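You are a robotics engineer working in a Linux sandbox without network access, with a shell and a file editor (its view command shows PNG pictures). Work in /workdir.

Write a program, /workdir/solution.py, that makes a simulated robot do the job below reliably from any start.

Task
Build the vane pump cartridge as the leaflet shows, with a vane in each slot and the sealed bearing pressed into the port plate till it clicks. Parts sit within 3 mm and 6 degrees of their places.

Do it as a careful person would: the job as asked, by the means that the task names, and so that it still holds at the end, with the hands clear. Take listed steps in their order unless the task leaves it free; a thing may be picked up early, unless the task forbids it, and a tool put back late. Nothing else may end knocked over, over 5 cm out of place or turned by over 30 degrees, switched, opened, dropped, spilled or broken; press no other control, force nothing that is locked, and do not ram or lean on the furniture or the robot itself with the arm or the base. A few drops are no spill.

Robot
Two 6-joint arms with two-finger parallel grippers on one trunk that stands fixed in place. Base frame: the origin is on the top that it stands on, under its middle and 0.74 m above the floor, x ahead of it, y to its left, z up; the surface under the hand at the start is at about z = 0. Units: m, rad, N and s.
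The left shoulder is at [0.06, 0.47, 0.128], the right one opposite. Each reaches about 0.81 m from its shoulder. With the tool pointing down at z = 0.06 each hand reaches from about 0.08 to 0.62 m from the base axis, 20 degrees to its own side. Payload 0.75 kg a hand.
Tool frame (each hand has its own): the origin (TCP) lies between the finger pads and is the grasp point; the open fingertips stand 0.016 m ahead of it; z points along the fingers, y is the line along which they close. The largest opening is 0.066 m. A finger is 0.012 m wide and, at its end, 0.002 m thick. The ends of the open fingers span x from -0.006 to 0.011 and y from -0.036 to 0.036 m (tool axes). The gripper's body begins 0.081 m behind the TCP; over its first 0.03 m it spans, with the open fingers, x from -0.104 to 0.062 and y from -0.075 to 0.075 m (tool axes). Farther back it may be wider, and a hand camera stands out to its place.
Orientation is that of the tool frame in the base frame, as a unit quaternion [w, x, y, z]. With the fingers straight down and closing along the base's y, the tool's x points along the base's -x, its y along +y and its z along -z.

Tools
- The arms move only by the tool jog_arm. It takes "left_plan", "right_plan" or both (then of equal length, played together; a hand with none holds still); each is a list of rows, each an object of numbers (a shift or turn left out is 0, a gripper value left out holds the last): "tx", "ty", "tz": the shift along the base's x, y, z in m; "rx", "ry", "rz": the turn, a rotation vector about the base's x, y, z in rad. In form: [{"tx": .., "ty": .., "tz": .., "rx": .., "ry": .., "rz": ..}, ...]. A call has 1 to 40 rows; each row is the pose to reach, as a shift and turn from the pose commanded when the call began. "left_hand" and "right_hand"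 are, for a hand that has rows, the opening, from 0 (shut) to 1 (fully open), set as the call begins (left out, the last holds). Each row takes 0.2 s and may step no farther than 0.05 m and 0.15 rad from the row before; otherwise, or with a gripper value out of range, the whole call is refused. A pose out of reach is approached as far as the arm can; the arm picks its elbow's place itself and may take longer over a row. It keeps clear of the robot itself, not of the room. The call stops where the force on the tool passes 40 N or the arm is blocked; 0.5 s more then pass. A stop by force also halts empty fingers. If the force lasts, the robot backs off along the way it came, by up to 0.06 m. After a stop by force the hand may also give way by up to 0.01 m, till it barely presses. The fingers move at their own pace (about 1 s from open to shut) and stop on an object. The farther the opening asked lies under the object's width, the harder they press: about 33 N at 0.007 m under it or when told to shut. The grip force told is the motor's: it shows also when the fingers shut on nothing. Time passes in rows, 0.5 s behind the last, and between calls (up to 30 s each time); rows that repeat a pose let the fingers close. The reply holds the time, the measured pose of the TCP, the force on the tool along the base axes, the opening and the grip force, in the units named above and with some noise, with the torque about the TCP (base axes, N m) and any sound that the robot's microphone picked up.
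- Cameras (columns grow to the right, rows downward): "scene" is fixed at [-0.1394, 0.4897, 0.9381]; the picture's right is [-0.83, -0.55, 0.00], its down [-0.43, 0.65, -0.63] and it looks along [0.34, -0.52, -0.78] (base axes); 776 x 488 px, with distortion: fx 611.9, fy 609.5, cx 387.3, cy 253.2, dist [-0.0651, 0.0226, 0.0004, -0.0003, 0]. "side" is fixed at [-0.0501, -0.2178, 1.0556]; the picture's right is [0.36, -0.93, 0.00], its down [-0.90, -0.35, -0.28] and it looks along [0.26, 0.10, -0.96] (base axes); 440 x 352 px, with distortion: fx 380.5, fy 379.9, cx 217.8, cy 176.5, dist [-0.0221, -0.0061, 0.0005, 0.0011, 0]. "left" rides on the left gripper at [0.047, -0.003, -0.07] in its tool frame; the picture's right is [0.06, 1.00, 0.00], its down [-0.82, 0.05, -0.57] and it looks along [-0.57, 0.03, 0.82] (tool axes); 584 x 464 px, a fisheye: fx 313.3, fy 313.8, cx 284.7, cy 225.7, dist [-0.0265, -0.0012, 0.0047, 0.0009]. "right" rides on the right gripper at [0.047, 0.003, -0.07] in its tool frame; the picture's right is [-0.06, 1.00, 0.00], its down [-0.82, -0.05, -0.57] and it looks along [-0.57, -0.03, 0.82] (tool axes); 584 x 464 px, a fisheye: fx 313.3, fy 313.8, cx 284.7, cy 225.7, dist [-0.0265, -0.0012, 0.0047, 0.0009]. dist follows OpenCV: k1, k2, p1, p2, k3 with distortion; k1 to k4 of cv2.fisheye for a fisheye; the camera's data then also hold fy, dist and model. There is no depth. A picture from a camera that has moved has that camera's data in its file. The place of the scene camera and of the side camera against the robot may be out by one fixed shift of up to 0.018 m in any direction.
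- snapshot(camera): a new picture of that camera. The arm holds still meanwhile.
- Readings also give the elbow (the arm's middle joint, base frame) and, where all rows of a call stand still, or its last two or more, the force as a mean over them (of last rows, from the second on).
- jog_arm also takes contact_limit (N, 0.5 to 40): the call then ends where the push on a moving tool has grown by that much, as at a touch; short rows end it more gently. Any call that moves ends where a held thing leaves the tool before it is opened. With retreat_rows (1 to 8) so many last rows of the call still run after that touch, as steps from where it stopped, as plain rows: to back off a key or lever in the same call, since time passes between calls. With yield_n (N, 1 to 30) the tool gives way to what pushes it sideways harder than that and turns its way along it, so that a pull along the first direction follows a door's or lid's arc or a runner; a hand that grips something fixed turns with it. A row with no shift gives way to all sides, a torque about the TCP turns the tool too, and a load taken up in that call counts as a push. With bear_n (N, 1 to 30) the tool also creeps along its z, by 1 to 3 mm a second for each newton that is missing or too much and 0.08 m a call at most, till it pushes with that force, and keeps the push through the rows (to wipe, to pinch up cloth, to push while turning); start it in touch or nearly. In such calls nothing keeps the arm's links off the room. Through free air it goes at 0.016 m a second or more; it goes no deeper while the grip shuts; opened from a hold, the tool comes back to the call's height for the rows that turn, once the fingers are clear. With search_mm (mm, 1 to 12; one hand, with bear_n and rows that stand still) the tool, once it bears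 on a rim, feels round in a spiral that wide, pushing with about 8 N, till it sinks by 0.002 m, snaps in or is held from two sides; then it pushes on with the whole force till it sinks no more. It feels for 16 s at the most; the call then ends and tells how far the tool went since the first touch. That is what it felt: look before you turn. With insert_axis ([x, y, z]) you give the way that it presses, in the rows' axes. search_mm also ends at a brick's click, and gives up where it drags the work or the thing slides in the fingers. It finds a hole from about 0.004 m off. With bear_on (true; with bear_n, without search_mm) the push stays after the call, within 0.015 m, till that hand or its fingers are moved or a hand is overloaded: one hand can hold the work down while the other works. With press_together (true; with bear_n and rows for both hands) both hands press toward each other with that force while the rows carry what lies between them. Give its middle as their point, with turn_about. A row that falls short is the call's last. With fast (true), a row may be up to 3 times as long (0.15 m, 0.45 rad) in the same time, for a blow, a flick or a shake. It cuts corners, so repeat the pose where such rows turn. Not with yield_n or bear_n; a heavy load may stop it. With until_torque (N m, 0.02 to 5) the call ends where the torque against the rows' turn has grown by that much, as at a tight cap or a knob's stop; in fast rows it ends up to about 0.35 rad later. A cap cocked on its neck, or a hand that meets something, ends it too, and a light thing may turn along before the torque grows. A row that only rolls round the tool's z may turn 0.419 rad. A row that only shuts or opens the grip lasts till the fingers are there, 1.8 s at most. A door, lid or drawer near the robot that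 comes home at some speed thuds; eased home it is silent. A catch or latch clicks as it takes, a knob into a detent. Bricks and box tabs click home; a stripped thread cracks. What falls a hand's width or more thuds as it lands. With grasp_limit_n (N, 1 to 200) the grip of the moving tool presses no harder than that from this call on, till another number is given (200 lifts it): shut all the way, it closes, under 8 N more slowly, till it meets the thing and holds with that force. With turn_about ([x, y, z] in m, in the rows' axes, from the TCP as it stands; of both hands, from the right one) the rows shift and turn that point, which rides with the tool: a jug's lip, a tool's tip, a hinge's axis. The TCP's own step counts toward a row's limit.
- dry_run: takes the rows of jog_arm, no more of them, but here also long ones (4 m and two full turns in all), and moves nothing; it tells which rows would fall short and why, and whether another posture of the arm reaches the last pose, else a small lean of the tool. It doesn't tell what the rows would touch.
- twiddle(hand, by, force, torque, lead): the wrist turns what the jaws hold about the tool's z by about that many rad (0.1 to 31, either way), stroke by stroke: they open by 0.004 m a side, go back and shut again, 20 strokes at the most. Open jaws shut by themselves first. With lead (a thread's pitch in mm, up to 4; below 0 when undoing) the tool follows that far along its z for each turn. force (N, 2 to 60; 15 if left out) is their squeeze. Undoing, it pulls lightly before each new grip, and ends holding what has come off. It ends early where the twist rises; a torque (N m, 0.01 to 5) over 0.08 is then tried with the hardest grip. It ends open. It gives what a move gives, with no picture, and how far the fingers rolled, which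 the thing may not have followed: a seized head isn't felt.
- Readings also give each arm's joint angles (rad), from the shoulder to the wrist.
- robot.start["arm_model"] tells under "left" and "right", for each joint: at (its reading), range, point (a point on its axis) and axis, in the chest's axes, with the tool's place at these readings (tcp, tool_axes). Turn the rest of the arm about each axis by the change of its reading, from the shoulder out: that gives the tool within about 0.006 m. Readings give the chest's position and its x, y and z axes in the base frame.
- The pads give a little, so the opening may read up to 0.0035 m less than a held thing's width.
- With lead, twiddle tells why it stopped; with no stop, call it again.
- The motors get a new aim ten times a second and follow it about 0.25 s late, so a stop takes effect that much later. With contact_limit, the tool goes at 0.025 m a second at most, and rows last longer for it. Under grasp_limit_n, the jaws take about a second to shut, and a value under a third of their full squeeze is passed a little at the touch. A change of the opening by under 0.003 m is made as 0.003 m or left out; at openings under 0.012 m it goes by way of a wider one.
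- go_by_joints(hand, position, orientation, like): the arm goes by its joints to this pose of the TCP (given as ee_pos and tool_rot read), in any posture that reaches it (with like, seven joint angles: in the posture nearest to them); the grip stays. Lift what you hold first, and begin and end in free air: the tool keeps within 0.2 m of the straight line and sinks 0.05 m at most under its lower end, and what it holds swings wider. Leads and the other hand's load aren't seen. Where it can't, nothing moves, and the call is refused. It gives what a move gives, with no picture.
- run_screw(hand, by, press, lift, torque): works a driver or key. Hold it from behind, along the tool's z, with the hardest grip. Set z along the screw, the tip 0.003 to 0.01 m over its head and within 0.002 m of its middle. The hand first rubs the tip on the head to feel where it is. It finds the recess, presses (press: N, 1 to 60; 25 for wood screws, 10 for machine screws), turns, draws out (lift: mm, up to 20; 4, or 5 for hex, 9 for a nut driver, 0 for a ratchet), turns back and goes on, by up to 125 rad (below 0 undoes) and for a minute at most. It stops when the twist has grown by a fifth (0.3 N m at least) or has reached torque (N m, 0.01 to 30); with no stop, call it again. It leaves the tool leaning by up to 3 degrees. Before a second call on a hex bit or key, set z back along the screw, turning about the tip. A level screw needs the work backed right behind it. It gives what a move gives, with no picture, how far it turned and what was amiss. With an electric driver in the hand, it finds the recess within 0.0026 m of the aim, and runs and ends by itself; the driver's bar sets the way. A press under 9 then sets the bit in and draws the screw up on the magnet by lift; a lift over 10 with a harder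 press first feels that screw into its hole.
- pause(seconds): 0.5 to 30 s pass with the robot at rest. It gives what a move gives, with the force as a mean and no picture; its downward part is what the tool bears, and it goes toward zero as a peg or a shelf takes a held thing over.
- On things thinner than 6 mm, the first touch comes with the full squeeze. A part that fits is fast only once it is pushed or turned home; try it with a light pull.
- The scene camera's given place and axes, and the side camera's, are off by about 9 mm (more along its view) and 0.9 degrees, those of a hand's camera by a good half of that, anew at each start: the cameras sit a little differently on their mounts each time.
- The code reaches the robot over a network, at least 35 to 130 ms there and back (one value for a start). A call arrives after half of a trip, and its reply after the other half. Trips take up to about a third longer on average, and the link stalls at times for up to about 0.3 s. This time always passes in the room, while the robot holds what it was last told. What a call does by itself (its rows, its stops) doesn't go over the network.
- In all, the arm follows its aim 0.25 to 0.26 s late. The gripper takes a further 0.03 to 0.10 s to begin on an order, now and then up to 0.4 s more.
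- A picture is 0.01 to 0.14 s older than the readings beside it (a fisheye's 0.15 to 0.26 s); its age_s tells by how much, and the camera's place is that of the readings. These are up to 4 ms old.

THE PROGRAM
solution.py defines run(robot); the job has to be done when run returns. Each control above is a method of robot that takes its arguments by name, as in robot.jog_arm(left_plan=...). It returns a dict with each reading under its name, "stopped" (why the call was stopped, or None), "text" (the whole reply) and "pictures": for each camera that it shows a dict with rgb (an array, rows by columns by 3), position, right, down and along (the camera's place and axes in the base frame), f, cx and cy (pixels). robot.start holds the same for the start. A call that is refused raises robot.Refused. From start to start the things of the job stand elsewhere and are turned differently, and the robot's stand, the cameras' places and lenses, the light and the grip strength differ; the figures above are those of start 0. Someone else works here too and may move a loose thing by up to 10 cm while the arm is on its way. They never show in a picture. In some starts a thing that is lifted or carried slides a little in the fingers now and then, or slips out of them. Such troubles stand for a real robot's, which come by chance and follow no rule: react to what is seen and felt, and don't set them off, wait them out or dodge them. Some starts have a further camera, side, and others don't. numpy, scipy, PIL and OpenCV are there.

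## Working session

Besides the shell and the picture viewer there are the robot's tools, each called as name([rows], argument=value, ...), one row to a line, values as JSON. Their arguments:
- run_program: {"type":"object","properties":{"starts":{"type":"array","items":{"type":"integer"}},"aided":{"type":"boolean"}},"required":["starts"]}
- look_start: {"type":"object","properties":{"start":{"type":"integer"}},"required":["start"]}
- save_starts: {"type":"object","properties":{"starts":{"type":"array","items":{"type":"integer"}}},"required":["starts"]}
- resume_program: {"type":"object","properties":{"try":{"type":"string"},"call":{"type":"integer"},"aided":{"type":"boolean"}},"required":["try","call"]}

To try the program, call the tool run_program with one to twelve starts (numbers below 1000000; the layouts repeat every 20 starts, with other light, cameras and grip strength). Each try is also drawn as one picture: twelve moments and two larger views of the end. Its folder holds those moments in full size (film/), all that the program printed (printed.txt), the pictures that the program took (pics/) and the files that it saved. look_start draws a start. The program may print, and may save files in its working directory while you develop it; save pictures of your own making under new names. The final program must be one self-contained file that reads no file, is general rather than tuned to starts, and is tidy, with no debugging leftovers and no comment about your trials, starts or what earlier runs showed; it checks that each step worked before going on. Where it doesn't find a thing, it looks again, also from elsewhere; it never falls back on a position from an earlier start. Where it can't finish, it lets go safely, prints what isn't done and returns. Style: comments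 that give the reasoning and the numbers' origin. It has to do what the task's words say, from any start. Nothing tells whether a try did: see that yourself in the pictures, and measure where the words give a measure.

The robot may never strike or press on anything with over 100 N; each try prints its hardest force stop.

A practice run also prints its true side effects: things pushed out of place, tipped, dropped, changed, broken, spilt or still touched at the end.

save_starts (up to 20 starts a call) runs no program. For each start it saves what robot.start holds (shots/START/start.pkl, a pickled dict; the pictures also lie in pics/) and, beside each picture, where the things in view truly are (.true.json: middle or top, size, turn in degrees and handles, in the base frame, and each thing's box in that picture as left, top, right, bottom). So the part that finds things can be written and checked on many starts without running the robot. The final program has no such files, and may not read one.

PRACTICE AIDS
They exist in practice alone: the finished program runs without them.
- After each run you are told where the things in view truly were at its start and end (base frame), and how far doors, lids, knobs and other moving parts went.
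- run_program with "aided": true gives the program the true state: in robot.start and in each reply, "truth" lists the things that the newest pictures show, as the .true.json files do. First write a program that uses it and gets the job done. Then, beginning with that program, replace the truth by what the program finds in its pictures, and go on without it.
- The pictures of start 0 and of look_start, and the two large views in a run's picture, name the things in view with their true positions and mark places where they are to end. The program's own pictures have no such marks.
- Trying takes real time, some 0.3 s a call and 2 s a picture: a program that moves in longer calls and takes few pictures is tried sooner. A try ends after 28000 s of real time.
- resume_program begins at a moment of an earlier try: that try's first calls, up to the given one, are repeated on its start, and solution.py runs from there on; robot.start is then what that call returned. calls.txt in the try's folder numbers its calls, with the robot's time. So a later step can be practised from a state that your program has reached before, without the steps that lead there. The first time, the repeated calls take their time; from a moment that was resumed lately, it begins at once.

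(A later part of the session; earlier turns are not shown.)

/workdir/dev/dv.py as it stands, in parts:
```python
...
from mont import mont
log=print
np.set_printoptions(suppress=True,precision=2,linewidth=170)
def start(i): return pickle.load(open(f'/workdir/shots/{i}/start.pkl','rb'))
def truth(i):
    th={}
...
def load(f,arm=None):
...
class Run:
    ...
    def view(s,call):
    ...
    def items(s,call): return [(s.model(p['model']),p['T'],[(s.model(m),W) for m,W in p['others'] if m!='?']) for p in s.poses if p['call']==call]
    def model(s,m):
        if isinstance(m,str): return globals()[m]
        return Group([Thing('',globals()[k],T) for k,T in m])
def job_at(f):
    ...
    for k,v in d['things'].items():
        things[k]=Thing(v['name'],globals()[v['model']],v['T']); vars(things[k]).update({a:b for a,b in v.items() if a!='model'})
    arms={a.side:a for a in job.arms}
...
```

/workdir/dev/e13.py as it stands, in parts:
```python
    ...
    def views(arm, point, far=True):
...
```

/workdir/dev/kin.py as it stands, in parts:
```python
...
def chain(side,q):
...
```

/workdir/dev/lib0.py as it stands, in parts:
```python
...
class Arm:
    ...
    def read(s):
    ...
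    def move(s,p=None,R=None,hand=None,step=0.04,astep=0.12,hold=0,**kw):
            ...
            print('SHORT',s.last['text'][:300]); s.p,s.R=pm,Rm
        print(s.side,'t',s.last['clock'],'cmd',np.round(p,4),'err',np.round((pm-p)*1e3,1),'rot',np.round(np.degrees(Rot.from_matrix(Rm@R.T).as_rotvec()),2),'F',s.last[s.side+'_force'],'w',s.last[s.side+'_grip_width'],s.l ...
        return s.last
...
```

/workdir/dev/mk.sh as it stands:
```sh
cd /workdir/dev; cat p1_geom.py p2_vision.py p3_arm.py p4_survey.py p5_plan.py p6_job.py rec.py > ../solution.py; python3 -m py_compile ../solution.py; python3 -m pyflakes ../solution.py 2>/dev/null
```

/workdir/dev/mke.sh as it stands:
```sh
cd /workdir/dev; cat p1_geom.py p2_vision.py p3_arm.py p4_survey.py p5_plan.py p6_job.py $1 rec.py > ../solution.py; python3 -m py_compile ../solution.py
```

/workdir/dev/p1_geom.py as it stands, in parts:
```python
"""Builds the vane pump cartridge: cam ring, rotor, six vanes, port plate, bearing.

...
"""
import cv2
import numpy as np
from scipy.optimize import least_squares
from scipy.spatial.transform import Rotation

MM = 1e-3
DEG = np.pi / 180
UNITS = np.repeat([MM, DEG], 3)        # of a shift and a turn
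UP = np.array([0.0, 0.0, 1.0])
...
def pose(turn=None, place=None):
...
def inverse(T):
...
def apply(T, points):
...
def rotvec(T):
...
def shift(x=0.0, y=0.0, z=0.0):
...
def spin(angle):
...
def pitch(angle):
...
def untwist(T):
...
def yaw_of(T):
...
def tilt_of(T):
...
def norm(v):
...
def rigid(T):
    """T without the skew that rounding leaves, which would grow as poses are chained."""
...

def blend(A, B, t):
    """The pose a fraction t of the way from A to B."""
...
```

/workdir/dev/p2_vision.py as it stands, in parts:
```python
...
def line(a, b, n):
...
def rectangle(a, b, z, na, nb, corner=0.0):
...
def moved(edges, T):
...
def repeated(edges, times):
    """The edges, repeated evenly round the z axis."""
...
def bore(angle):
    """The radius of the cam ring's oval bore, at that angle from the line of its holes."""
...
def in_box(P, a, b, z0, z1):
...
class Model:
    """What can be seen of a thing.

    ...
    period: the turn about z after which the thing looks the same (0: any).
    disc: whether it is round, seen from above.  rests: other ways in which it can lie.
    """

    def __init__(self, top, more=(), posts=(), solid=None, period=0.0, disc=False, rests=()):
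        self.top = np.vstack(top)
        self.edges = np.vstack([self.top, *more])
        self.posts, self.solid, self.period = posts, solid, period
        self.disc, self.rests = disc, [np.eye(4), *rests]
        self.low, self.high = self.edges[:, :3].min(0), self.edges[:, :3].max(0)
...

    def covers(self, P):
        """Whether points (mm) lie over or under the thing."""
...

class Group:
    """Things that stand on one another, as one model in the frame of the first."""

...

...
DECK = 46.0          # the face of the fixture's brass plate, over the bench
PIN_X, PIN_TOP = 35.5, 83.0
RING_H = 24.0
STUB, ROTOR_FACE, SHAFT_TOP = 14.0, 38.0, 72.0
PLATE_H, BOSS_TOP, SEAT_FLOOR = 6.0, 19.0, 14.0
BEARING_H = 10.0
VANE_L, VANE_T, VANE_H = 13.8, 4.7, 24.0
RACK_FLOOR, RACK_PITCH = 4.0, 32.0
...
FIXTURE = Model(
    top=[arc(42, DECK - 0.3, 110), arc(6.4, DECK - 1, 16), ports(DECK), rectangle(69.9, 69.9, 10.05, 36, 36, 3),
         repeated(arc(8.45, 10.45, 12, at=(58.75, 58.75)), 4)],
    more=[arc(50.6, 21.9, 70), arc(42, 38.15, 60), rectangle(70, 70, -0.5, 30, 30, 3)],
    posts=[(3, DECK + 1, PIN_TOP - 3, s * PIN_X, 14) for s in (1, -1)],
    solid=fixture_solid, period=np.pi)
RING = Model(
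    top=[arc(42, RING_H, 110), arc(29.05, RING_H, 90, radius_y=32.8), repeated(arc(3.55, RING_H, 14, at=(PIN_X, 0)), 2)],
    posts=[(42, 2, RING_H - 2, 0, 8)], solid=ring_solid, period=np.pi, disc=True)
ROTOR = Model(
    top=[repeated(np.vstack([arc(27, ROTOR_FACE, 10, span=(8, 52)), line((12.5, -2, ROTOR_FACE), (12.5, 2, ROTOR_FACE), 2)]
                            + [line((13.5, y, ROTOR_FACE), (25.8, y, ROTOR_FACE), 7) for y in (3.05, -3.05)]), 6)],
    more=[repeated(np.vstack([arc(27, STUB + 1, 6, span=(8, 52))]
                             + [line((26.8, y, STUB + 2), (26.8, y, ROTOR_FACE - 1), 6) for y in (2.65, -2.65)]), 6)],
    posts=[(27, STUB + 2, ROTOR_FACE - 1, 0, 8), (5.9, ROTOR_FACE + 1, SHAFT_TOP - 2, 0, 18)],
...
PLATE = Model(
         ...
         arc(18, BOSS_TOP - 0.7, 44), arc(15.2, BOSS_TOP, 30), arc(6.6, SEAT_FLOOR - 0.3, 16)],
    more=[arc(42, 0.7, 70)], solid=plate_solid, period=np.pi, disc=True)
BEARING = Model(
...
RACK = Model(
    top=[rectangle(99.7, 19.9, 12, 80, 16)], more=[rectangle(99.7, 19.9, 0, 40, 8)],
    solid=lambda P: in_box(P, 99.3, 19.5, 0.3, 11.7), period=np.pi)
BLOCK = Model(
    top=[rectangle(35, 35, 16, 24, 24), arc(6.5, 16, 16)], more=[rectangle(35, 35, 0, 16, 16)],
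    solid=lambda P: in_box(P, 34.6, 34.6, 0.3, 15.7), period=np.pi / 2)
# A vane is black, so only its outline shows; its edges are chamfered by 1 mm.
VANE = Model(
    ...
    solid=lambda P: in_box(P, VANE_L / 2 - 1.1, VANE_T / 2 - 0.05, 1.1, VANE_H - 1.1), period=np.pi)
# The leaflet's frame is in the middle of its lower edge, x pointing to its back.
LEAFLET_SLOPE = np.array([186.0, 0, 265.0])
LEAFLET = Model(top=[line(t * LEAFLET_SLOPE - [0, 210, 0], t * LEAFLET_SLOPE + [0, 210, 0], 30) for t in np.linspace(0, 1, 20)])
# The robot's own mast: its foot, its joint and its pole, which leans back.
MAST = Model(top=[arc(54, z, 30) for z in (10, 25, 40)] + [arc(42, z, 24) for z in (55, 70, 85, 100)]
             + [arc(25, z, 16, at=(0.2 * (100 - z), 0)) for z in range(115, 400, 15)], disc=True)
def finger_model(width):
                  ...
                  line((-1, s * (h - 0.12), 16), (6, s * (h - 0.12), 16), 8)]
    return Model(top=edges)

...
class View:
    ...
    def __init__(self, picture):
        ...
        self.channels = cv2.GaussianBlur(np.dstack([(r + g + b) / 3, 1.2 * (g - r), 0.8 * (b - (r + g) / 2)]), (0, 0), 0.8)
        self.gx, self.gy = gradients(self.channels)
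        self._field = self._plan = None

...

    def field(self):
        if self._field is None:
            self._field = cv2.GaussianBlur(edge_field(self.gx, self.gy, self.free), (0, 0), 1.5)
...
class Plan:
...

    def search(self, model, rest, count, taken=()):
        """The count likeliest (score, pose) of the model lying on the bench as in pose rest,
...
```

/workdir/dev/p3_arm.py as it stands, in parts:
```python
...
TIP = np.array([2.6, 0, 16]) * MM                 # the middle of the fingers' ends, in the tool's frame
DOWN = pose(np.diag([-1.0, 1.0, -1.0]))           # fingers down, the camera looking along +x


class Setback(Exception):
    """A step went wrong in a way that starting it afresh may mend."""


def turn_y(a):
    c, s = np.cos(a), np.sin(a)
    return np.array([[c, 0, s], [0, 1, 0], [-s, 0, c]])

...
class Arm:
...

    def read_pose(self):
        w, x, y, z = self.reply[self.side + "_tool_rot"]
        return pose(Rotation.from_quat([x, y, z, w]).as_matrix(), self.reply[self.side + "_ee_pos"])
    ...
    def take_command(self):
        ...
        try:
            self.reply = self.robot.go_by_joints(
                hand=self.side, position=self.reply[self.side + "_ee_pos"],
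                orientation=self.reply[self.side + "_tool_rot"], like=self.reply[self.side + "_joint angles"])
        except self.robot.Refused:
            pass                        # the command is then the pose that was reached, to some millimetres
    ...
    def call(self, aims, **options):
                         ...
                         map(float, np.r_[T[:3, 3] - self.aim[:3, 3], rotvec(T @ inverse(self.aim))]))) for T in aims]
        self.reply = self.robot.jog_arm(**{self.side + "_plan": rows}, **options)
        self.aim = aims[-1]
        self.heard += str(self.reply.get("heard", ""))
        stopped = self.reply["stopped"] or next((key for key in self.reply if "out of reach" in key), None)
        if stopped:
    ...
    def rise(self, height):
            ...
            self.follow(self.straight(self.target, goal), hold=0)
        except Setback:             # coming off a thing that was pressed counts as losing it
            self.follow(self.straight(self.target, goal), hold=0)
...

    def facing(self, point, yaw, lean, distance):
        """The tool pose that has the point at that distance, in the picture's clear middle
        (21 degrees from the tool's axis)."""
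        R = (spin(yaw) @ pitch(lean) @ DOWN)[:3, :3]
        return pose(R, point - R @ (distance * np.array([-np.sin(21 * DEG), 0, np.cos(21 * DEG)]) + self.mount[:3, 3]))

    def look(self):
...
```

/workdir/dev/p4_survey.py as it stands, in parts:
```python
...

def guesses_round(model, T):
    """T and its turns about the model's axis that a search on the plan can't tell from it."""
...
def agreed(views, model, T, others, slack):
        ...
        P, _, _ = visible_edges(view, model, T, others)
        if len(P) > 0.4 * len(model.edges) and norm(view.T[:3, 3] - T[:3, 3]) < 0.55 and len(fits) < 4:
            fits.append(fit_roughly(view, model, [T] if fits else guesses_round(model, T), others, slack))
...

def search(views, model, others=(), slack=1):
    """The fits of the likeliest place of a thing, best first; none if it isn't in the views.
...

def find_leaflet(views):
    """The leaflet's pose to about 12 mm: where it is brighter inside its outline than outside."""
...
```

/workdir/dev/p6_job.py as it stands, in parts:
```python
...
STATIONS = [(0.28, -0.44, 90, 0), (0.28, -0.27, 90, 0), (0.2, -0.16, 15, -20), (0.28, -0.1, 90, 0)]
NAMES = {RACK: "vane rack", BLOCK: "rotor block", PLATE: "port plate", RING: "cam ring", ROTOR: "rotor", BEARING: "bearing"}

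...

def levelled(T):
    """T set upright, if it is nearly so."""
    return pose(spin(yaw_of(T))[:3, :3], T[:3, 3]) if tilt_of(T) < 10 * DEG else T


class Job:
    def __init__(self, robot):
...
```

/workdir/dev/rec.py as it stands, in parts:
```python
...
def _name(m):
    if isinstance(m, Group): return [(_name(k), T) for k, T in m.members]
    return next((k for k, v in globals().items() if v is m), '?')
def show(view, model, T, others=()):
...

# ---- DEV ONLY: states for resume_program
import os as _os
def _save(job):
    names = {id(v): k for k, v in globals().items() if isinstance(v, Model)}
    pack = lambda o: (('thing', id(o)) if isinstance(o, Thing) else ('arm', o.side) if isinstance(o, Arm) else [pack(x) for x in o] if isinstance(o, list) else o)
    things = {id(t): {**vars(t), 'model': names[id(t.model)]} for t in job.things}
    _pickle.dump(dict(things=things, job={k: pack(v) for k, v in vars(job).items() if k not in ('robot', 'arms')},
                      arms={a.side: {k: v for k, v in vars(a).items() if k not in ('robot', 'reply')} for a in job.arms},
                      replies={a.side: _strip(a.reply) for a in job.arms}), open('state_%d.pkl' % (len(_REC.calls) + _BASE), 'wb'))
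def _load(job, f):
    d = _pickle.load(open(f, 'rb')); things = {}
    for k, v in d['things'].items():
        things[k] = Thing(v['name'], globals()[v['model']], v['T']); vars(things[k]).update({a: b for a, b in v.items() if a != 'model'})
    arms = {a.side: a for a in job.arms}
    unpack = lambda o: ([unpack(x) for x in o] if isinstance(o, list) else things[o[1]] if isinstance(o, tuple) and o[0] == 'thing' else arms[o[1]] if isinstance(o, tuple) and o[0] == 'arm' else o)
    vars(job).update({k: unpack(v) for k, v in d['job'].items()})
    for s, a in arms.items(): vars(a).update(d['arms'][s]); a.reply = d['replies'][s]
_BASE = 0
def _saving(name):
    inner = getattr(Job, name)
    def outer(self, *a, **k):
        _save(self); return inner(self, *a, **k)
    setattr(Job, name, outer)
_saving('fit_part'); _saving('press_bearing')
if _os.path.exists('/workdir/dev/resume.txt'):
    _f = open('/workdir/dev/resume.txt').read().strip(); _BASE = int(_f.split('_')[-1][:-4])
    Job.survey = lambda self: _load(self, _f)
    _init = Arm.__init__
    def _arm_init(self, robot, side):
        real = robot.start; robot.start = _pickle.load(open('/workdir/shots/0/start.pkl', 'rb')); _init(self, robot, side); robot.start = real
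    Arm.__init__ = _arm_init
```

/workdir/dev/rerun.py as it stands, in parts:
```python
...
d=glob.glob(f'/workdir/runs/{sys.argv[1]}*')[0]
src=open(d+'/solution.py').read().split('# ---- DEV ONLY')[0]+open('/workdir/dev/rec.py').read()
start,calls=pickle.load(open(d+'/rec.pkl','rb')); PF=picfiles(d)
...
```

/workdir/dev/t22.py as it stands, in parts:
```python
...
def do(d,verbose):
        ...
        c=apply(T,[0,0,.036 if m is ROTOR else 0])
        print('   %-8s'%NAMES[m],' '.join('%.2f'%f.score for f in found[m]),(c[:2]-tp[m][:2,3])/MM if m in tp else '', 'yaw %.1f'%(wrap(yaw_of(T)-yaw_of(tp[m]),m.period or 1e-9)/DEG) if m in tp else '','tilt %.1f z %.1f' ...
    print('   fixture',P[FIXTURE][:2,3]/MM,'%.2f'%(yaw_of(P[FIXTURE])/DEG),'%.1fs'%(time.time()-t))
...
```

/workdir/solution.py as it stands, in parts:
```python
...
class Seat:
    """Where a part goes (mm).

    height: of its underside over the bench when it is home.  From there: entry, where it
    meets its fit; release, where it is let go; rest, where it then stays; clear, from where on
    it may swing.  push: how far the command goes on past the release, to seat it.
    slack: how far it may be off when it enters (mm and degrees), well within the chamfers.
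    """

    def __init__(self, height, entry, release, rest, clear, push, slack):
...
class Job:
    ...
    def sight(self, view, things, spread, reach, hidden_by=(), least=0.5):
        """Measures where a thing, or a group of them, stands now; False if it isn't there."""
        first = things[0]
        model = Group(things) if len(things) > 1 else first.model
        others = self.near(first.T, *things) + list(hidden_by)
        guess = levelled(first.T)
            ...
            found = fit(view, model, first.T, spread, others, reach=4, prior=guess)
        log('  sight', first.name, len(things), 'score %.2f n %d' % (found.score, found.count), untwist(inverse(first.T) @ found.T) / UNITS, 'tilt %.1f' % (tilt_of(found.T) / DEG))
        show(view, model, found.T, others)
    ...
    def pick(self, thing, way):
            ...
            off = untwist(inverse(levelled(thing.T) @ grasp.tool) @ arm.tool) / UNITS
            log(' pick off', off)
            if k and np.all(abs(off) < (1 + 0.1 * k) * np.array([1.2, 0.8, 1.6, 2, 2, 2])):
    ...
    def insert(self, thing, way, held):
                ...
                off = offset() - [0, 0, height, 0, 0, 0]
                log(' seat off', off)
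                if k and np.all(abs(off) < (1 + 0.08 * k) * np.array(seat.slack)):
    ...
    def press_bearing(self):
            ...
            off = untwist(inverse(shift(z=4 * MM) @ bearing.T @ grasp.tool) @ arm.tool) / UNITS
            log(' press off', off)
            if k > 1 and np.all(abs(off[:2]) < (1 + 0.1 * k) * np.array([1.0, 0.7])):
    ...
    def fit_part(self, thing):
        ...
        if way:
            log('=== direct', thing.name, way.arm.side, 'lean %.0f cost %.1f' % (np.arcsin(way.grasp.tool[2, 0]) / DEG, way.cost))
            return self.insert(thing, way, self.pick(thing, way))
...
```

View /tmp/a.png

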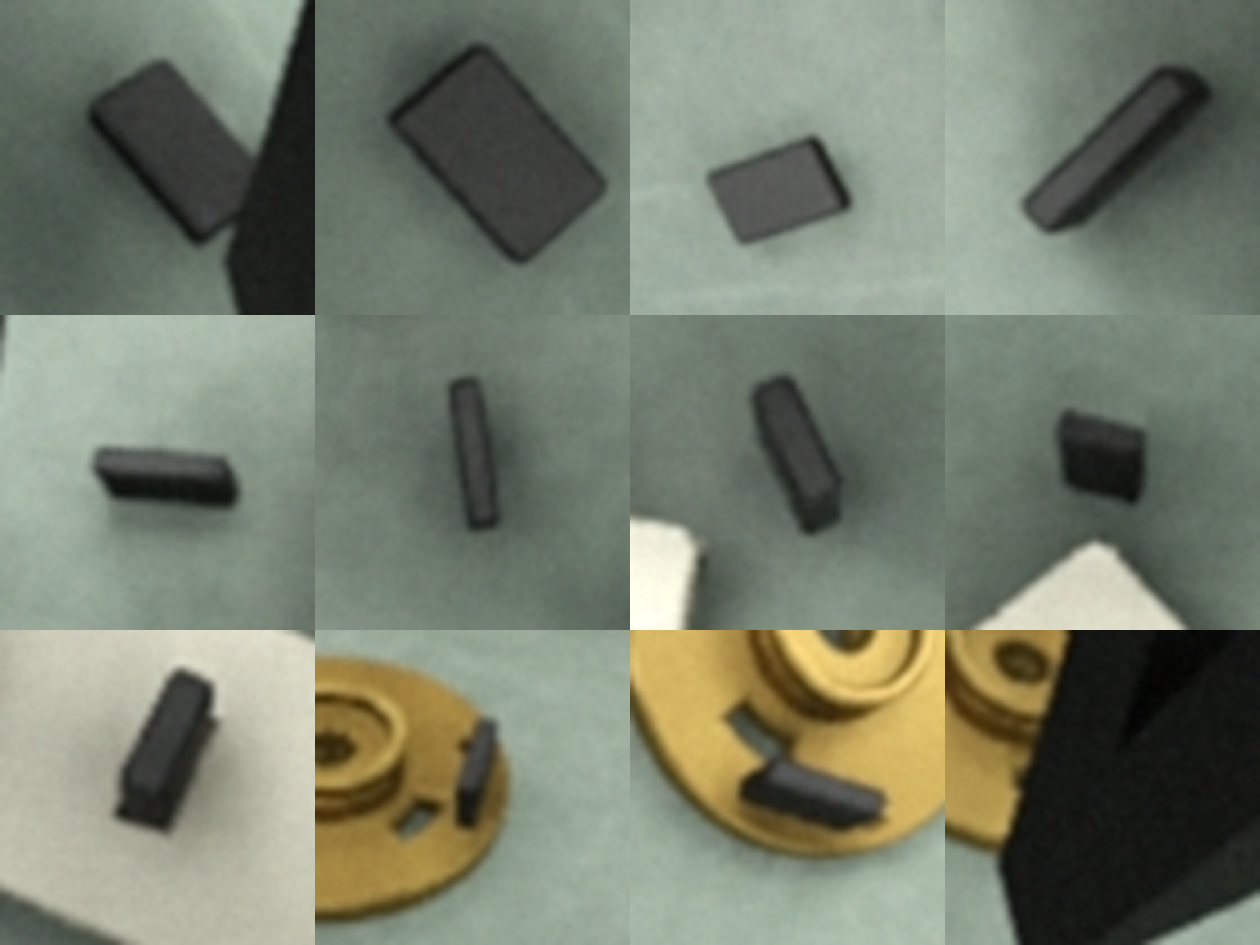

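```bash
cd /workdir/dev; cp -r /workdir/dev /workdir/dev_bak019 2>/dev/null; cat > t36.py <<'E'
from dv import *
from scipy.spatial import ConvexHull
class Chip(Model):
    def __init__(self, a, b, c, ch):
        half=np.array([a,b,c])/2
        self.corners=np.array([np.array(s)*(half-ch+ch*e) for s in [(i,j,k) for i in (1,-1) for j in (1,-1) for k in (1,-1)] for e in np.eye(3)])+[0,0,half[2]]
        self.hull=ConvexHull(self.corners)
        super().__init__(top=[rectangle(a/2,b/2,c,6,4)],more=[rectangle(a/2,b/2,0,6,4)],solid=None,period=np.pi)
    def outline(self, eye):
        front=self.hull.equations@[*eye,1]>0
        ends=[self.corners[np.delete(self.hull.simplices[i],k)] for i,k in zip(*np.nonzero(front[:,None]&~front[self.hull.neighbors]))]
        return np.vstack([line(a,b,int(norm(b-a)/0.9)) for a,b in ends if norm(b-a)>2])
R=Run('020_start23')
V={c:R.view(c) for c in (139,118,87,135,137,72,70,68,66,133,116,112)}
cases=[('flat',(.269,-.119),(118,87,116,112)),('edge',(.144,-.161),(139,135,137,133)),('stand',(.296,-.3),(72,70,68,66))]
H=[]
for s in (22,23,29,31):
    Q=Run(f'019_start{s}'); n=0
    for p in Q.poses:
        if p['model']=='VANE' and not p['others'] and p['opening']<5 and p['T'][2,3]>.05 and p['T'][2,3]>.1 and n<3: H.append((Q.view(p['call']),p['T'])); n+=1
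for L,T_,Hh,ch in ((13.8,4.7,24,1),(13.8,4.7,24,.6),(14,4.8,24,.6),(14,5,24,.6),(14,4.8,24,.3),(14,4.8,24,1),(14.2,5,24.2,1)):
    M={'stand':Chip(L,T_,Hh,ch),'flat':Chip(Hh,L,T_,ch),'edge':Chip(Hh,T_,L,ch)}; out=[]
    for n,xy,cs in cases:
        fs=[fit_best(V[c],M[n],turned(shift(*xy),np.pi,10),(8,8,20,1,1,5),14) for c in cs]
        out.append('%s %s z %s'%(n,np.array([f.score for f in fs]),np.round([f.T[2,3]/MM for f in fs])))
    fs=[fit(v,M['stand'],T,(.7,.8,2.5,1.5,2.5,1.5)) for v,T in H]
    d=np.array([untwist(inverse(T)@f.T)/UNITS for f,(v,T) in zip(fs,H)])
    print((L,T_,Hh,ch),' | '.join(out)); print('    hand %.2f'%np.mean([f.score for f in fs]),d.mean(0),d.std(0))
E
python3 t36.py
```

```text
(13.8, 4.7, 24, 1) flat [0.96 0.98 0.98 0.96] z [6. 8. 4. 7.] | edge [0.96 0.98 0.92 0.97] z [5. 2. 7. 3.] | stand [0.95 0.97 0.97 0.97] z [7. 3. 6. 3.]
    hand 0.88 [ 0.13  0.03  0.24  0.02  0.03 -0.04] [0.13 0.08 0.21 0.57 0.41 0.3 ]
(13.8, 4.7, 24, 0.6) flat [0.95 0.97 0.98 0.96] z [5. 5. 2. 6.] | edge [0.96 0.98 0.89 0.96] z [ 2. -2.  5.  0.] | stand [0.95 0.96 0.97 0.97] z [ 1.  1. -1. -3.]
    hand 0.86 [-0.15  0.03  0.02  0.05  0.85 -0.08] [0.15 0.08 0.24 0.53 0.43 0.29]
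(14, 4.8, 24, 0.6) flat [0.96 0.97 0.98 0.96] z [4. 4. 1. 4.] | edge [0.96 0.98 0.9  0.96] z [ 1. -3.  3. -0.] | stand [0.95 0.96 0.97 0.97] z [-1. -4. -4. -5.]
    hand 0.84 [-0.25  0.05 -0.13  0.17  0.8  -0.14] [0.14 0.08 0.24 0.46 0.57 0.25]
(14, 5, 24, 0.6) flat [0.96 0.97 0.97 0.96] z [ 3.  3. -0.  4.] | edge [0.96 0.98 0.91 0.96] z [-0. -5.  1. -1.] | stand [0.95 0.96 0.97 0.97] z [-3. -5. -6. -7.]
    hand 0.84 [-0.51  0.07 -0.39  0.26  0.56 -0.14] [0.17 0.11 0.31 0.48 0.89 0.35]
(14, 4.8, 24, 0.3) flat [0.94 0.95 0.96 0.94] z [ 3.  2. -2.  3.] | edge [0.95 0.97 0.88 0.94] z [-1. -6. -0. -2.] | stand [0.94 0.95 0.96 0.96] z [ -4.  -7. -10.  -8.]
    hand 0.78 [-0.26  0.05 -0.21  0.19  0.82 -0.16] [0.2  0.09 0.54 0.47 0.85 0.29]
(14, 4.8, 24, 1) flat [0.96 0.98 0.98 0.97] z [5. 6. 3. 6.] | edge [0.96 0.98 0.92 0.97] z [4. 1. 6. 2.] | stand [0.95 0.97 0.97 0.97] z [5. 0. 3. 1.]
    hand 0.88 [-0.06  0.04  0.07  0.13  0.19 -0.13] [0.12 0.08 0.18 0.48 0.42 0.22]
(14.2, 5, 24.2, 1) flat [0.96 0.98 0.98 0.97] z [3. 3. 1. 3.] | edge [0.96 0.98 0.92 0.97] z [ 1. -2.  3. -1.] | stand [0.95 0.97 0.97 0.97] z [ 1. -3. -1. -3.]
    hand 0.88 [-0.4   0.07 -0.42  0.28  0.29 -0.16] [0.13 0.11 0.25 0.49 0.75 0.31]
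```

```bash
cd /workdir/dev; python3 - <<'E'
import re
s=open('p2_vision.py').read()
def rep(a,b,n=1):
    global s
    assert s.count(a)>=1,a
    s=s.replace(a,b) if n==0 else s.replace(a,b,n)
rep('''    disc: whether it is round, seen from above.  rests: other ways in which it can lie.
    """

    def __init__(self, top, more=(), posts=(), solid=None, period=0.0, disc=False, rests=()):
        self.top = np.vstack(top)
''','''    disc: whether it is round, seen from above.  rests: other ways in which it can lie.
    ledges: the heights of its faces on which a fallen part may come to lie.
    """

    def __init__(self, name, top, more=(), posts=(), solid=None, period=0.0, disc=False, rests=(), ledges=()):
        self.name, self.ledges = name, ledges
        self.top = np.vstack(top)
''')
rep('''class Group:
''','''class Vane(Model):
    """A vane, with those lengths along x, y and z.  It is black, so only its outline shows: that
    of a block with edges chamfered by 1 mm."""

    def __init__(self, *size):
        half = np.array(size) / 2
        self.corners = np.array([signs * (half - 1 + face) + [0, 0, half[2]]
                                 for signs in product((1, -1), repeat=3) for face in np.eye(3)])
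        self.hull = ConvexHull(self.corners)
        super().__init__("vane", [rectangle(*half[:2], z, 5, 3) for z in (0, half[2], size[2])], period=np.pi,
                         solid=lambda P: in_box(P, *(half[:2] - 0.7), 0.7, size[2] - 0.7))

    def outline(self, eye):
        front = self.hull.equations @ [*eye, 1] > 0
        rim = [self.corners[np.delete(self.hull.simplices[facet], k)]
               for facet, k in zip(*np.nonzero(front[:, None] & ~front[self.hull.neighbors]))]
        return np.vstack([line(a, b, max(int(norm(b - a)), 5)) for a, b in rim if norm(b - a) > 2])


class Group:
''')
rep('VANE_L, VANE_T, VANE_H = 13.8, 4.7, 24.0','VANE_W, VANE_T, VANE_H = 14.0, 4.8, 24.0')
for m,n in (('FIXTURE','fixture'),('RING','cam ring'),('ROTOR','rotor'),('PLATE','port plate'),('BEARING','bearing'),('RACK','vane rack'),('BLOCK','rotor block')):
    rep(f'{m} = Model(\n',f'{m} = Model(\n    "{n}",\n')
rep('solid=fixture_solid, period=np.pi)','solid=fixture_solid, period=np.pi, ledges=(10, DECK, PIN_TOP))')
rep('solid=ring_solid, period=np.pi, disc=True)','solid=ring_solid, period=np.pi, disc=True, ledges=(RING_H,))')
rep('solid=plate_solid, period=np.pi, disc=True)','solid=plate_solid, period=np.pi, disc=True, ledges=(PLATE_H,))')
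rep('0.3, 11.7), period=np.pi)','0.3, 11.7), period=np.pi, ledges=(12,))')
rep('0.3, 15.7), period=np.pi / 2)','0.3, 15.7), period=np.pi / 2, ledges=(16,))')
a=s.index('# A vane is black'); b=s.index("# The leaflet's frame")
s=s[:a]+'''VANE = Vane(VANE_W, VANE_T, VANE_H)
# A fallen vane lies on its face or on its edge; turned by UPRIGHT, it stands again.
FALLEN = [Vane(VANE_H, VANE_W, VANE_T), Vane(VANE_H, VANE_T, VANE_W)]
UPRIGHT = {model: shift(z=VANE_H / 2 * MM) @ pitch(-90 * DEG) @ shift(*-model.middle) for model in FALLEN}
'''+s[b:]
rep('LEAFLET = Model(top=[','LEAFLET = Model("leaflet", [')
rep('MAST = Model(top=[','MAST = Model("mast", [')
rep('return Model(top=edges)','return Model("fingers", edges)')
a=s.index('    def search(self, model, rest, count, taken=()):')
s=s[:a]+'''    def under(self, model, T):
        """The cells that a thing covers."""
        return model.covers(apply(inverse(T), np.dstack([self.x, self.y, np.zeros_like(self.x)])) / MM)

    def search(self, model, rest, cells):
        """The two likeliest (score, pose) of the model lying as in pose rest on one of the cells."""
        edges = repeated(model.top, 17) if model.disc else model.top
        if model.disc:
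            yaws = [0.0] if tilt_of(rest) < DEG else np.arange(0, 360, 30) * DEG
        else:
            yaws = np.arange(0, np.pi, 6 / norm(model.high[:2]))            # its corners move by 6 mm a step
        scores = np.array([self.match(moved(edges, spin(yaw) @ rest)) for yaw in yaws])
        best = np.where(cells, scores.max(0), np.float32(-1))
        found = []
        for _ in range(2):
            i, j = np.unravel_index(best.argmax(), best.shape)
            found.append((best[i, j], shift(self.x[i, j], self.y[i, j]) @ spin(yaws[scores[:, i, j].argmax()]) @ rest))
            cv2.circle(best, (int(j), int(i)), 16, -1.0, -1)
        return found
'''
rep('''        self.gx, self.gy = gradients(self.channels)
''','''        self.gx, self.gy = gradients(self.channels)
''')
rep('''    def field(self):
''','''    def black(self):
        """The brightness under which a pixel counts as black.  A vane has at most 0.45 of the
        brightness of the bench, which fills most of a picture."""
        return 0.55 * np.median(self.channels[self.free, 0])

    def field(self):
''')
open('p2_vision.py','w').write(s)

s=open('p1_geom.py').read()
rep('import cv2\n','from itertools import product\n\nimport cv2\n')
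rep('from scipy.spatial.transform','from scipy.spatial import ConvexHull\nfrom scipy.spatial.transform')
rep('''def blend(A''','''def levelled(T):
    """T set upright, if it is so within what a fit can tell."""
    return pose(spin(yaw_of(T))[:3, :3], T[:3, 3]) if tilt_of(T) < 5 * DEG else T


def blend(A''')
open('p1_geom.py','w').write(s)

s=open('p4_survey.py').read()
a=s.index('def search(views'); b=s.index('def find_leaflet')
s=s[:a]+'''def black_patches(view, others):
    """Where the view has black patches of a vane's size: for each, a point on its line of sight
    and that line's direction.  The point is at the height of the face that the patch lies on."""
    black = ((view.channels[..., 0] < view.black()) & view.free).astype(np.float32)
    response = cv2.GaussianBlur(black, (0, 0), 3) - cv2.GaussianBlur(black, (0, 0), 9)
    eye, patches = view.T[:3, 3], []
    while response.max() > 0.2 and len(patches) < 12:
        at = cv2.minMaxLoc(response)[3]
        cv2.circle(response, at, 14, 0, -1)
        ray = view.T[:3, :3] @ view.ray(at)
        if ray[2] > -0.55:                  # too far off, or beyond the bench
            continue
        ray /= -ray[2]
        # A vane's middle is about 7 mm over what it lies on.
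        trail = eye + ray * (eye[2] - np.arange(90, 6, -1)[:, None] * MM)
        lands = np.any([model.solid(apply(inverse(T), trail - 7.5 * MM * UP) / MM) for model, T in others if model.solid], 0)
        middle = trail[lands.argmax() if lands.any() else -1]
        if all(norm(middle[:2] - T[:2, 3]) > {VANE: 0.012, MAST: 0.06}.get(model, 0) for model, T in others):
            patches.append((middle + 7 * MM * ray, ray))
    return patches


def likely_places(view, model, others, fallen):
    """Lists of (score, pose), one for each way in which the thing may lie: on the bench and, if
    it may have fallen, on the other things."""
    if isinstance(model, Vane):
        slid = [max((slide(view, model, T, 8) for T in turned(shift(*foot - model.middle[2] * (ray + UP)), np.pi, 15)),
                    key=lambda f: f.score) for foot, ray in black_patches(view, others)]
        return [[(f.score, f.T) for f in slid]]
    plan = view.plan()
    covered = [plan.under(other, T) for other, T in others]
    free = np.ones(plan.x.shape, bool) & ~np.any(covered, 0)
    lists = [plan.search(model, rest, free) for rest in model.rests]
    if fallen:
        lists += [[place for (other, T), cells in zip(others, covered) if cells.any() for height in other.ledges
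                   for place in plan.search(model, shift(z=T[2, 3] + height * MM) @ rest, cells)] for rest in model.rests]
    return lists


def merit_of(model, fits):
    """The sum of the scores over what chance gives, so that a look-alike that fits from one side
    only loses.  A hole may have a vane's outline, but is not as black."""
    merit = 0
    for f in fits:
        inside = f.view.colours(f.T, model.middle / MM + model.high * [[-0.5, 0, 0.2], [0, 0, 0.3], [0.5, 0, 0.2]])
        merit += f.score * (not isinstance(model, Vane) or np.all(inside.mean(1) < f.view.black())) - 0.4
    return merit


def search(views, model, others=(), slack=1, fallen=False, guesses=()):
    """The merit of the likeliest place of a thing, and its fits there, best first.  A merit
    under FAINT means that the thing isn't in the views."""
    places = list(guesses)
    for lists in zip(*(likely_places(view, model, others, fallen) for view in views)):
        tried = []
        for _, T in sorted(sum(lists, []), key=lambda place: -place[0]):
            if len(tried) < 3 and all(norm(T[:3, 3] - t[:3, 3]) > 0.02 for t in tried):
                tried.append(T)
        places += tried
    rated = [(merit_of(model, fits), fits) for fits in (agreed(views, model, T, others, slack) for T in places)]
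    for T, (merit, fits) in zip(places, rated): log('    %s merit %.2f' % (model.name, merit), T[:3, 3] / MM, fits and fits[0].T[:3, 3] / MM, ['%.2f' % f.score for f in fits])
    return max(rated, key=lambda r: r[0], default=(0, []))


'''+s[b:]
rep('''def guesses_round''','''FAINT, SURE = 0.2, 0.55         # merits of a search: look-alikes reach 0.4, the things themselves 0.7 to 2


def guesses_round''')
rep('''        if len(P) > 0.4 * len(model.edges) and''','''        if len(P) > 0.4 * len(model.outline(apply(inverse(T), view.T[:3, 3]) / MM)) and''')
open('p4_survey.py','w').write(s)
E
sed -n 1,30p p4_survey.py
```

```text
# --------------------------------------------------------------------------------------
# Finding the things, and calibrating the arms on them
# --------------------------------------------------------------------------------------

# How far the entries of Arm.errors are expected to lie from zero: joint offsets, the give of
# four joints (per N m), and the tool's own place.
ERROR_SPREAD = np.r_[np.full(6, 2 * DEG), np.array([0.3, 0.3, 1, 1]) * DEG, np.full(3, 3 * MM), np.full(3, 0.5 * DEG)]


FAINT, SURE = 0.2, 0.55         # merits of a search: look-alikes reach 0.4, the things themselves 0.7 to 2


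def guesses_round(model, T):
    """T and its turns about the model's axis that a search on the plan can't tell from it."""
    if model.disc:
        return turned(T, model.period, 7.5)
    return [T, T @ spin(np.pi / 2)] if model is FIXTURE else [T]


def agreed(views, model, T, others, slack):
    """Fits a guess in the nearest views that show much of it; the best fit comes first."""
    fits = []
    for view in sorted(views, key=lambda v: norm(v.T[:3, 3] - T[:3, 3])):
        P, _, _ = visible_edges(view, model, T, others)
        if len(P) > 0.4 * len(model.outline(apply(inverse(T), view.T[:3, 3]) / MM)) and norm(view.T[:3, 3] - T[:3, 3]) < 0.55 and len(fits) < 4:
            fits.append(fit_roughly(view, model, [T] if fits else guesses_round(model, T), others, slack))
            T = fits[0].T
    return sorted(fits, key=lambda f: -f.score)
```

```bash
cd /workdir/dev; python3 - <<'E'
s=open('p3_arm.py').read()
def rep(a,b,n=1):
    global s
    assert s.count(a)>=1,a
    s=s.replace(a,b,n)
rep('''            self.reply = self.robot.go_by_joints(
                hand=self.side, position=self.reply[self.side + "_ee_pos"],
                orientation=self.reply[self.side + "_tool_rot"], like=self.reply[self.side + "_joint angles"])
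''','''            self.receive(self.robot.go_by_joints(
                hand=self.side, position=self.reply[self.side + "_ee_pos"],
                orientation=self.reply[self.side + "_tool_rot"], like=self.reply[self.side + "_joint angles"]))
''')
rep('''        self.reply = self.robot.jog_arm(**{self.side + "_plan": rows}, **options)
        self.aim = aims[-1]
        self.heard += str(self.reply.get("heard", ""))
''','''        try:
            self.receive(self.robot.jog_arm(**{self.side + "_plan": rows}, **options))
        except self.robot.Refused as refusal:
            raise Setback(refusal) from None
        self.aim = aims[-1]
''')
rep('''    def read_pose(self):
''','''    def receive(self, reply):
        self.reply = reply
        self.heard += str(reply.get("heard", ""))

    def read_pose(self):
''')
rep('''    def facing(self, point, yaw, lean, distance):
        """The tool pose that has the point at that distance, in the picture's clear middle
        (21 degrees from the tool's axis)."""
        R = (spin(yaw) @ pitch(lean) @ DOWN)[:3, :3]
        return pose(R, point - R @ (distance * np.array([-np.sin(21 * DEG), 0, np.cos(21 * DEG)]) + self.mount[:3, 3]))
''','''    def facing(self, point, yaw, lean, distance, bearing=21 * DEG):
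        """The tool pose from which the camera sees the point at that distance, and at that
        bearing from the tool's axis.  At 21 degrees the picture is clearest of the fingers."""
        R = (spin(yaw) @ pitch(lean) @ DOWN)[:3, :3]
        return pose(R, point - R @ (distance * np.array([-np.sin(bearing), 0, np.cos(bearing)]) + self.mount[:3, 3]))
'''.replace('bearing','angle'))
rep('''class Setback(Exception):
    """A step went wrong in a way that starting it afresh may mend."""
''','''class Setback(Exception):
    """A step went wrong in a way that starting it afresh may mend."""


class Unfinished(Exception):
    """The job can't be finished."""
''')
open('p3_arm.py','w').write(s)
E
cat > p5_plan.py <<'E'


# --------------------------------------------------------------------------------------
# Choosing the arm and the grasp
# --------------------------------------------------------------------------------------

PICK_RISE = 45          # mm: the hand comes down on a part from this high
# The corners of the gripper's body and of its camera (in the tool's frame).
HAND_CORNERS = np.array([(x, s * y, z) for x, y, z in ((-104, 75, -81), (62, 75, -81), (65, 25, -58), (78, 25, -77))
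                         for s in (1, -1)]) * MM


class Thing:
    def __init__(self, model, T):
        self.model, self.T = model, T


class Grasp:
    """A way to hold a part (mm and degrees in the part's frame).

    The fingers close across width at the point at, their tips down to the height floor, and
    stand gap clear of it on either side when open.  The hand is turned by yaw, and leans about
    its closing line: towards its camera for a lean below zero.
    """

    def __init__(self, at, floor, width, gap, yaw, lean, cost):
        height = floor + 7 * np.cos(lean * DEG) + 5 * abs(np.sin(lean * DEG))
        self.tool = shift(at[0] * MM, at[1] * MM, height * MM) @ spin(yaw * DEG) @ pitch(lean * DEG) @ DOWN @ inverse(PADS)
        self.width, self.opening, self.cost = width, width + 2 * gap, cost


def hand_clearance(points, opening):
    """How far (mm) the nearest of the points (m, in the tool's frame) is from the hand.  The
    body and the camera get 8 mm extra, for the arm's errors of angle."""
    x, y, back = points[:, 0] / MM, abs(points[:, 1]) / MM, 16 - points[:, 2] / MM
    out = y - opening / 2
    fingers = np.max([-back, -2.4 - 0.36 * back - x, x - np.interp(back, [0, 33, 42], [7.7, 14.3, 24]),
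                      0.09 * np.minimum(back, 40) - out, out - np.interp(back, [0, 33, 42], [2.2, 16.7, 30])], 0)
    body = np.max([97 - back, -104 - x, x - 62, y - 75], 0) - 8
    camera = np.max([72 - back, 25 - x, x - 78, y - 32], 0) - 8
    return np.min([fingers, body, camera], initial=99)


def all_grasps():
    leans = [(lean, (lean / 20) ** 2) for lean in (-42, -35, -28, -20, -10, 0, 10, 20, 30)]
    around = range(0, 360, 15)
    grasps = {model: [Grasp((0, 0), floor, width, gap, yaw, lean, cost) for yaw in around for lean, cost in leans]
              for model, floor, width, gap in ((ROTOR, 48, 12, 10), (PLATE, PLATE_H + 1.5, 36, 7), (BEARING, 3, 28, 8))}
    # The ring is wider than the hand opens, so it is taken by its wall, best where both of
    # the wall's faces are parallel: on the axes of its oval bore.
    grasps[RING] = []
    for a in np.array(around) * DEG:
        at = (42 + bore(a)) / 2 * np.array([np.cos(a), np.sin(a)])
        grasps[RING] += [Grasp(at, 5, 42 - bore(a), 8, a / DEG + side, lean, 2 * cost + 2 * abs(np.sin(2 * a)))
                         for side in (90, -90) for lean, cost in leans]
    grasps = {model: [g for g in some if hand_clearance(apply(inverse(g.tool), model.cloud), g.opening) > 1]
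              for model, some in grasps.items()}
    # A vane's +x side goes outwards: with the camera there, and leaning that way, the shaft
    # neither hides the slot nor meets the fingers.  They open no wider than they must, for the pins.
    grasps[VANE] = [Grasp((0, 0), 14, VANE_T, 4, 180, lean, ((lean + 12) / 15) ** 2) for lean in range(-35, 21, 5)]
    for model in FALLEN:
        grasps[model] = [fallen_grasp(model, 0, lean, cost) for lean, cost in leans]
    return grasps


def fallen_grasp(model, x, lean, cost):
    """The fingertips go down to the bench beside a vane that lies on its face."""
    return Grasp((x, 0), max(model.high[2] - 10, 0), 2 * model.high[1], 4, 0, lean, cost)


GRASPS = all_grasps()
# To stand a vane up, the hand takes it by one end leaning back by 38 degrees, and sets it down
# leaning forward by 52: so the body first, and then the camera, stay 12 mm off the bench.
RIGHTING = {model: [fallen_grasp(model, 7, 38, 0)] for model in FALLEN}
# The fingertips, 22 mm apart, stand on the bearing's outer race, on either side of the shaft.
PRESSES = [Grasp((0, 0), BEARING_H, 22, 0, yaw, lean, (lean / 6) ** 2) for yaw in range(0, 360, 15) for lean in (-15, -8, 0, 8)]


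def room_for(tool, openings, cloud):
    """How far (mm) the hand is from the nearest point of the cloud."""
    near = apply(inverse(tool), cloud[np.linalg.norm(cloud - tool[:3, 3], axis=1) < 0.25])
    return min(hand_clearance(near, opening) for opening in openings)


def strain(arm, tool, grasp, rise, cloud):
    """The cost of working at that tool pose and up to rise (mm) above; infinite if the arm
    can't, or if the hand would meet the bench or a point of the cloud."""
    top = shift(z=rise * MM) @ tool
    lowest = apply(tool, HAND_CORNERS)[:, 2].min() / MM
    if lowest < 8 or not (arm.reaches(top) and arm.reaches(tool)):
        return np.inf
    room = room_for(tool, (grasp.width, grasp.opening), cloud)
    if room < -1:                       # up to that, the cloud's own errors may be to blame
        return np.inf
    # A nearly straight elbow or wrist follows less well.
    return ((max(arm.stretch(top) - 0.55, 0) / 0.02) ** 2 + 8 * max(0.7 - arm.joints_for(tool)[4], 0)
            + 0.5 * max(6 - room, 0) + 4 * max(1 - room, 0) + 0.3 * max(25 - lowest, 0))


def alike(model, T):
    """The poses in which a part looks as it does in T."""
    return [T @ spin(a) for a in np.arange(0, 2 * np.pi - 1e-6, model.period or 15 * DEG)]


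class Way:
    """An arm's way to carry a part from the pose start to the pose end."""

    def __init__(self, arm, grasp, start, end, cost):
        self.arm, self.grasp, self.start, self.end, self.cost = arm, grasp, start, end, cost


def holds(arms, grasps, poses, rise, cloud):
    """All (cost, arm, grasp, pose) that are possible at one of the poses, cheapest first."""
    tried = [(g.cost + strain(arm, T @ g.tool, g, rise, cloud), arm, g, T) for arm in arms for g in grasps for T in poses]
    return sorted((h for h in tried if h[0] < np.inf), key=lambda h: h[0])


def direct_way(model, start, endings, cloud):
    """The cheapest way from start to one of the endings (see holds) in one grasp, or None."""
    best = None
    for cost, arm, grasp, end in endings:
        if best and cost >= best.cost - 0.3:
            break
        for T in alike(model, start):
            total = cost + strain(arm, T @ grasp.tool, grasp, PICK_RISE, cloud)
            if total < (best.cost if best else np.inf):
                best = Way(arm, grasp, T, end, total)
    return best


def way_to_the_bench(model, beginnings, endings, spots, cloud):
    """The way from one of the beginnings to one of the spots from which there is a direct way
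    on to one of the endings, or None."""
    best = None
    for extra, spot in spots if beginnings and endings else ():
        if best and extra >= best.cost - beginnings[0][0] - endings[0][0] - 1:
            break
        for end in turned(spot, 2 * np.pi, 30):
            first = min(((cost + strain(arm, end @ g.tool, g, PICK_RISE, cloud), arm, g, T) for cost, arm, g, T in beginnings[:3]),
                        key=lambda h: h[0])
            onward = first[0] < np.inf and direct_way(model, end, endings[:3], cloud)
            if onward and extra + first[0] + onward.cost < (best.cost if best else np.inf):
                best = Way(*first[1:], end, extra + first[0] + onward.cost)
    return best


def free_spots(model, things, near):
    """Free places on the bench for a part, with their cost, cheapest first."""
    taken = np.vstack([apply(t.T, t.model.cloud) for t in things])[:, :2]
    spots = []
    for x, y in product(np.arange(0.12, 0.46, 0.02), np.arange(-0.36, 0.37, 0.02)):
        room = np.linalg.norm(taken - [x, y], axis=1).min() - model.high[0] * MM
        if room > 0.035 and not any(t.model.covers(apply(inverse(t.T), [x, y, 0]) / MM) for t in things):
            spots.append((10 * norm(near[:2] - [x, y]) + 50 * max(0.06 - room, 0), shift(x, y)))
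    return sorted(spots, key=lambda s: s[0])
E
python3 - <<'E'
s=open('/workdir/dev/p3_arm.py').read()
a='DOWN = pose(np.diag'
s=s.replace(a,"PADS = shift(*TIP - [0, 0, 7 * MM])               # the middle of what they grip with\n"+a,1)
open('/workdir/dev/p3_arm.py','w').write(s)
E
cat > p6_job.py <<'E'


# --------------------------------------------------------------------------------------
# The job
# --------------------------------------------------------------------------------------

ORDER = [RING, ROTOR] + [VANE] * 6 + [PLATE, BEARING]          # as on the leaflet
CARRY = 0.125           # things travel this high: the finished cartridge is 104 mm tall
PATIENCE = 25           # steps that one part may take; with nothing amiss it takes two or three
# Where the right hand looks over the bench from: x, y, and its yaw and lean in degrees.
STATIONS = [(0.28, -0.44, 90, 0), (0.28, -0.27, 90, 0), (0.2, -0.16, 15, -20), (0.28, -0.1, 90, 0)]
# The places that it looks at more closely for what those looks have missed.
NOOKS = [(0.42, -0.08), (0.16, -0.1), (0.48, -0.32), (0.24, -0.36)]
# How it looks at a place: degrees aside of the arm's heading, lean, distance.
ROUND = [(0, 0, 0.25), (50, 0, 0.25), (-50, 0, 0.25)]
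ROUND_FIXTURE = [(45, -4, 0.22), (0, 6, 0.2), (-45, -4, 0.22), (0, -29, 0.25)]


class Seat:
    """Where a part goes (mm).

    height: of its underside over the bench when it is home.  From there: entry, where it
    meets its fit; caught, from where it slides home by itself; release, where it is let go;
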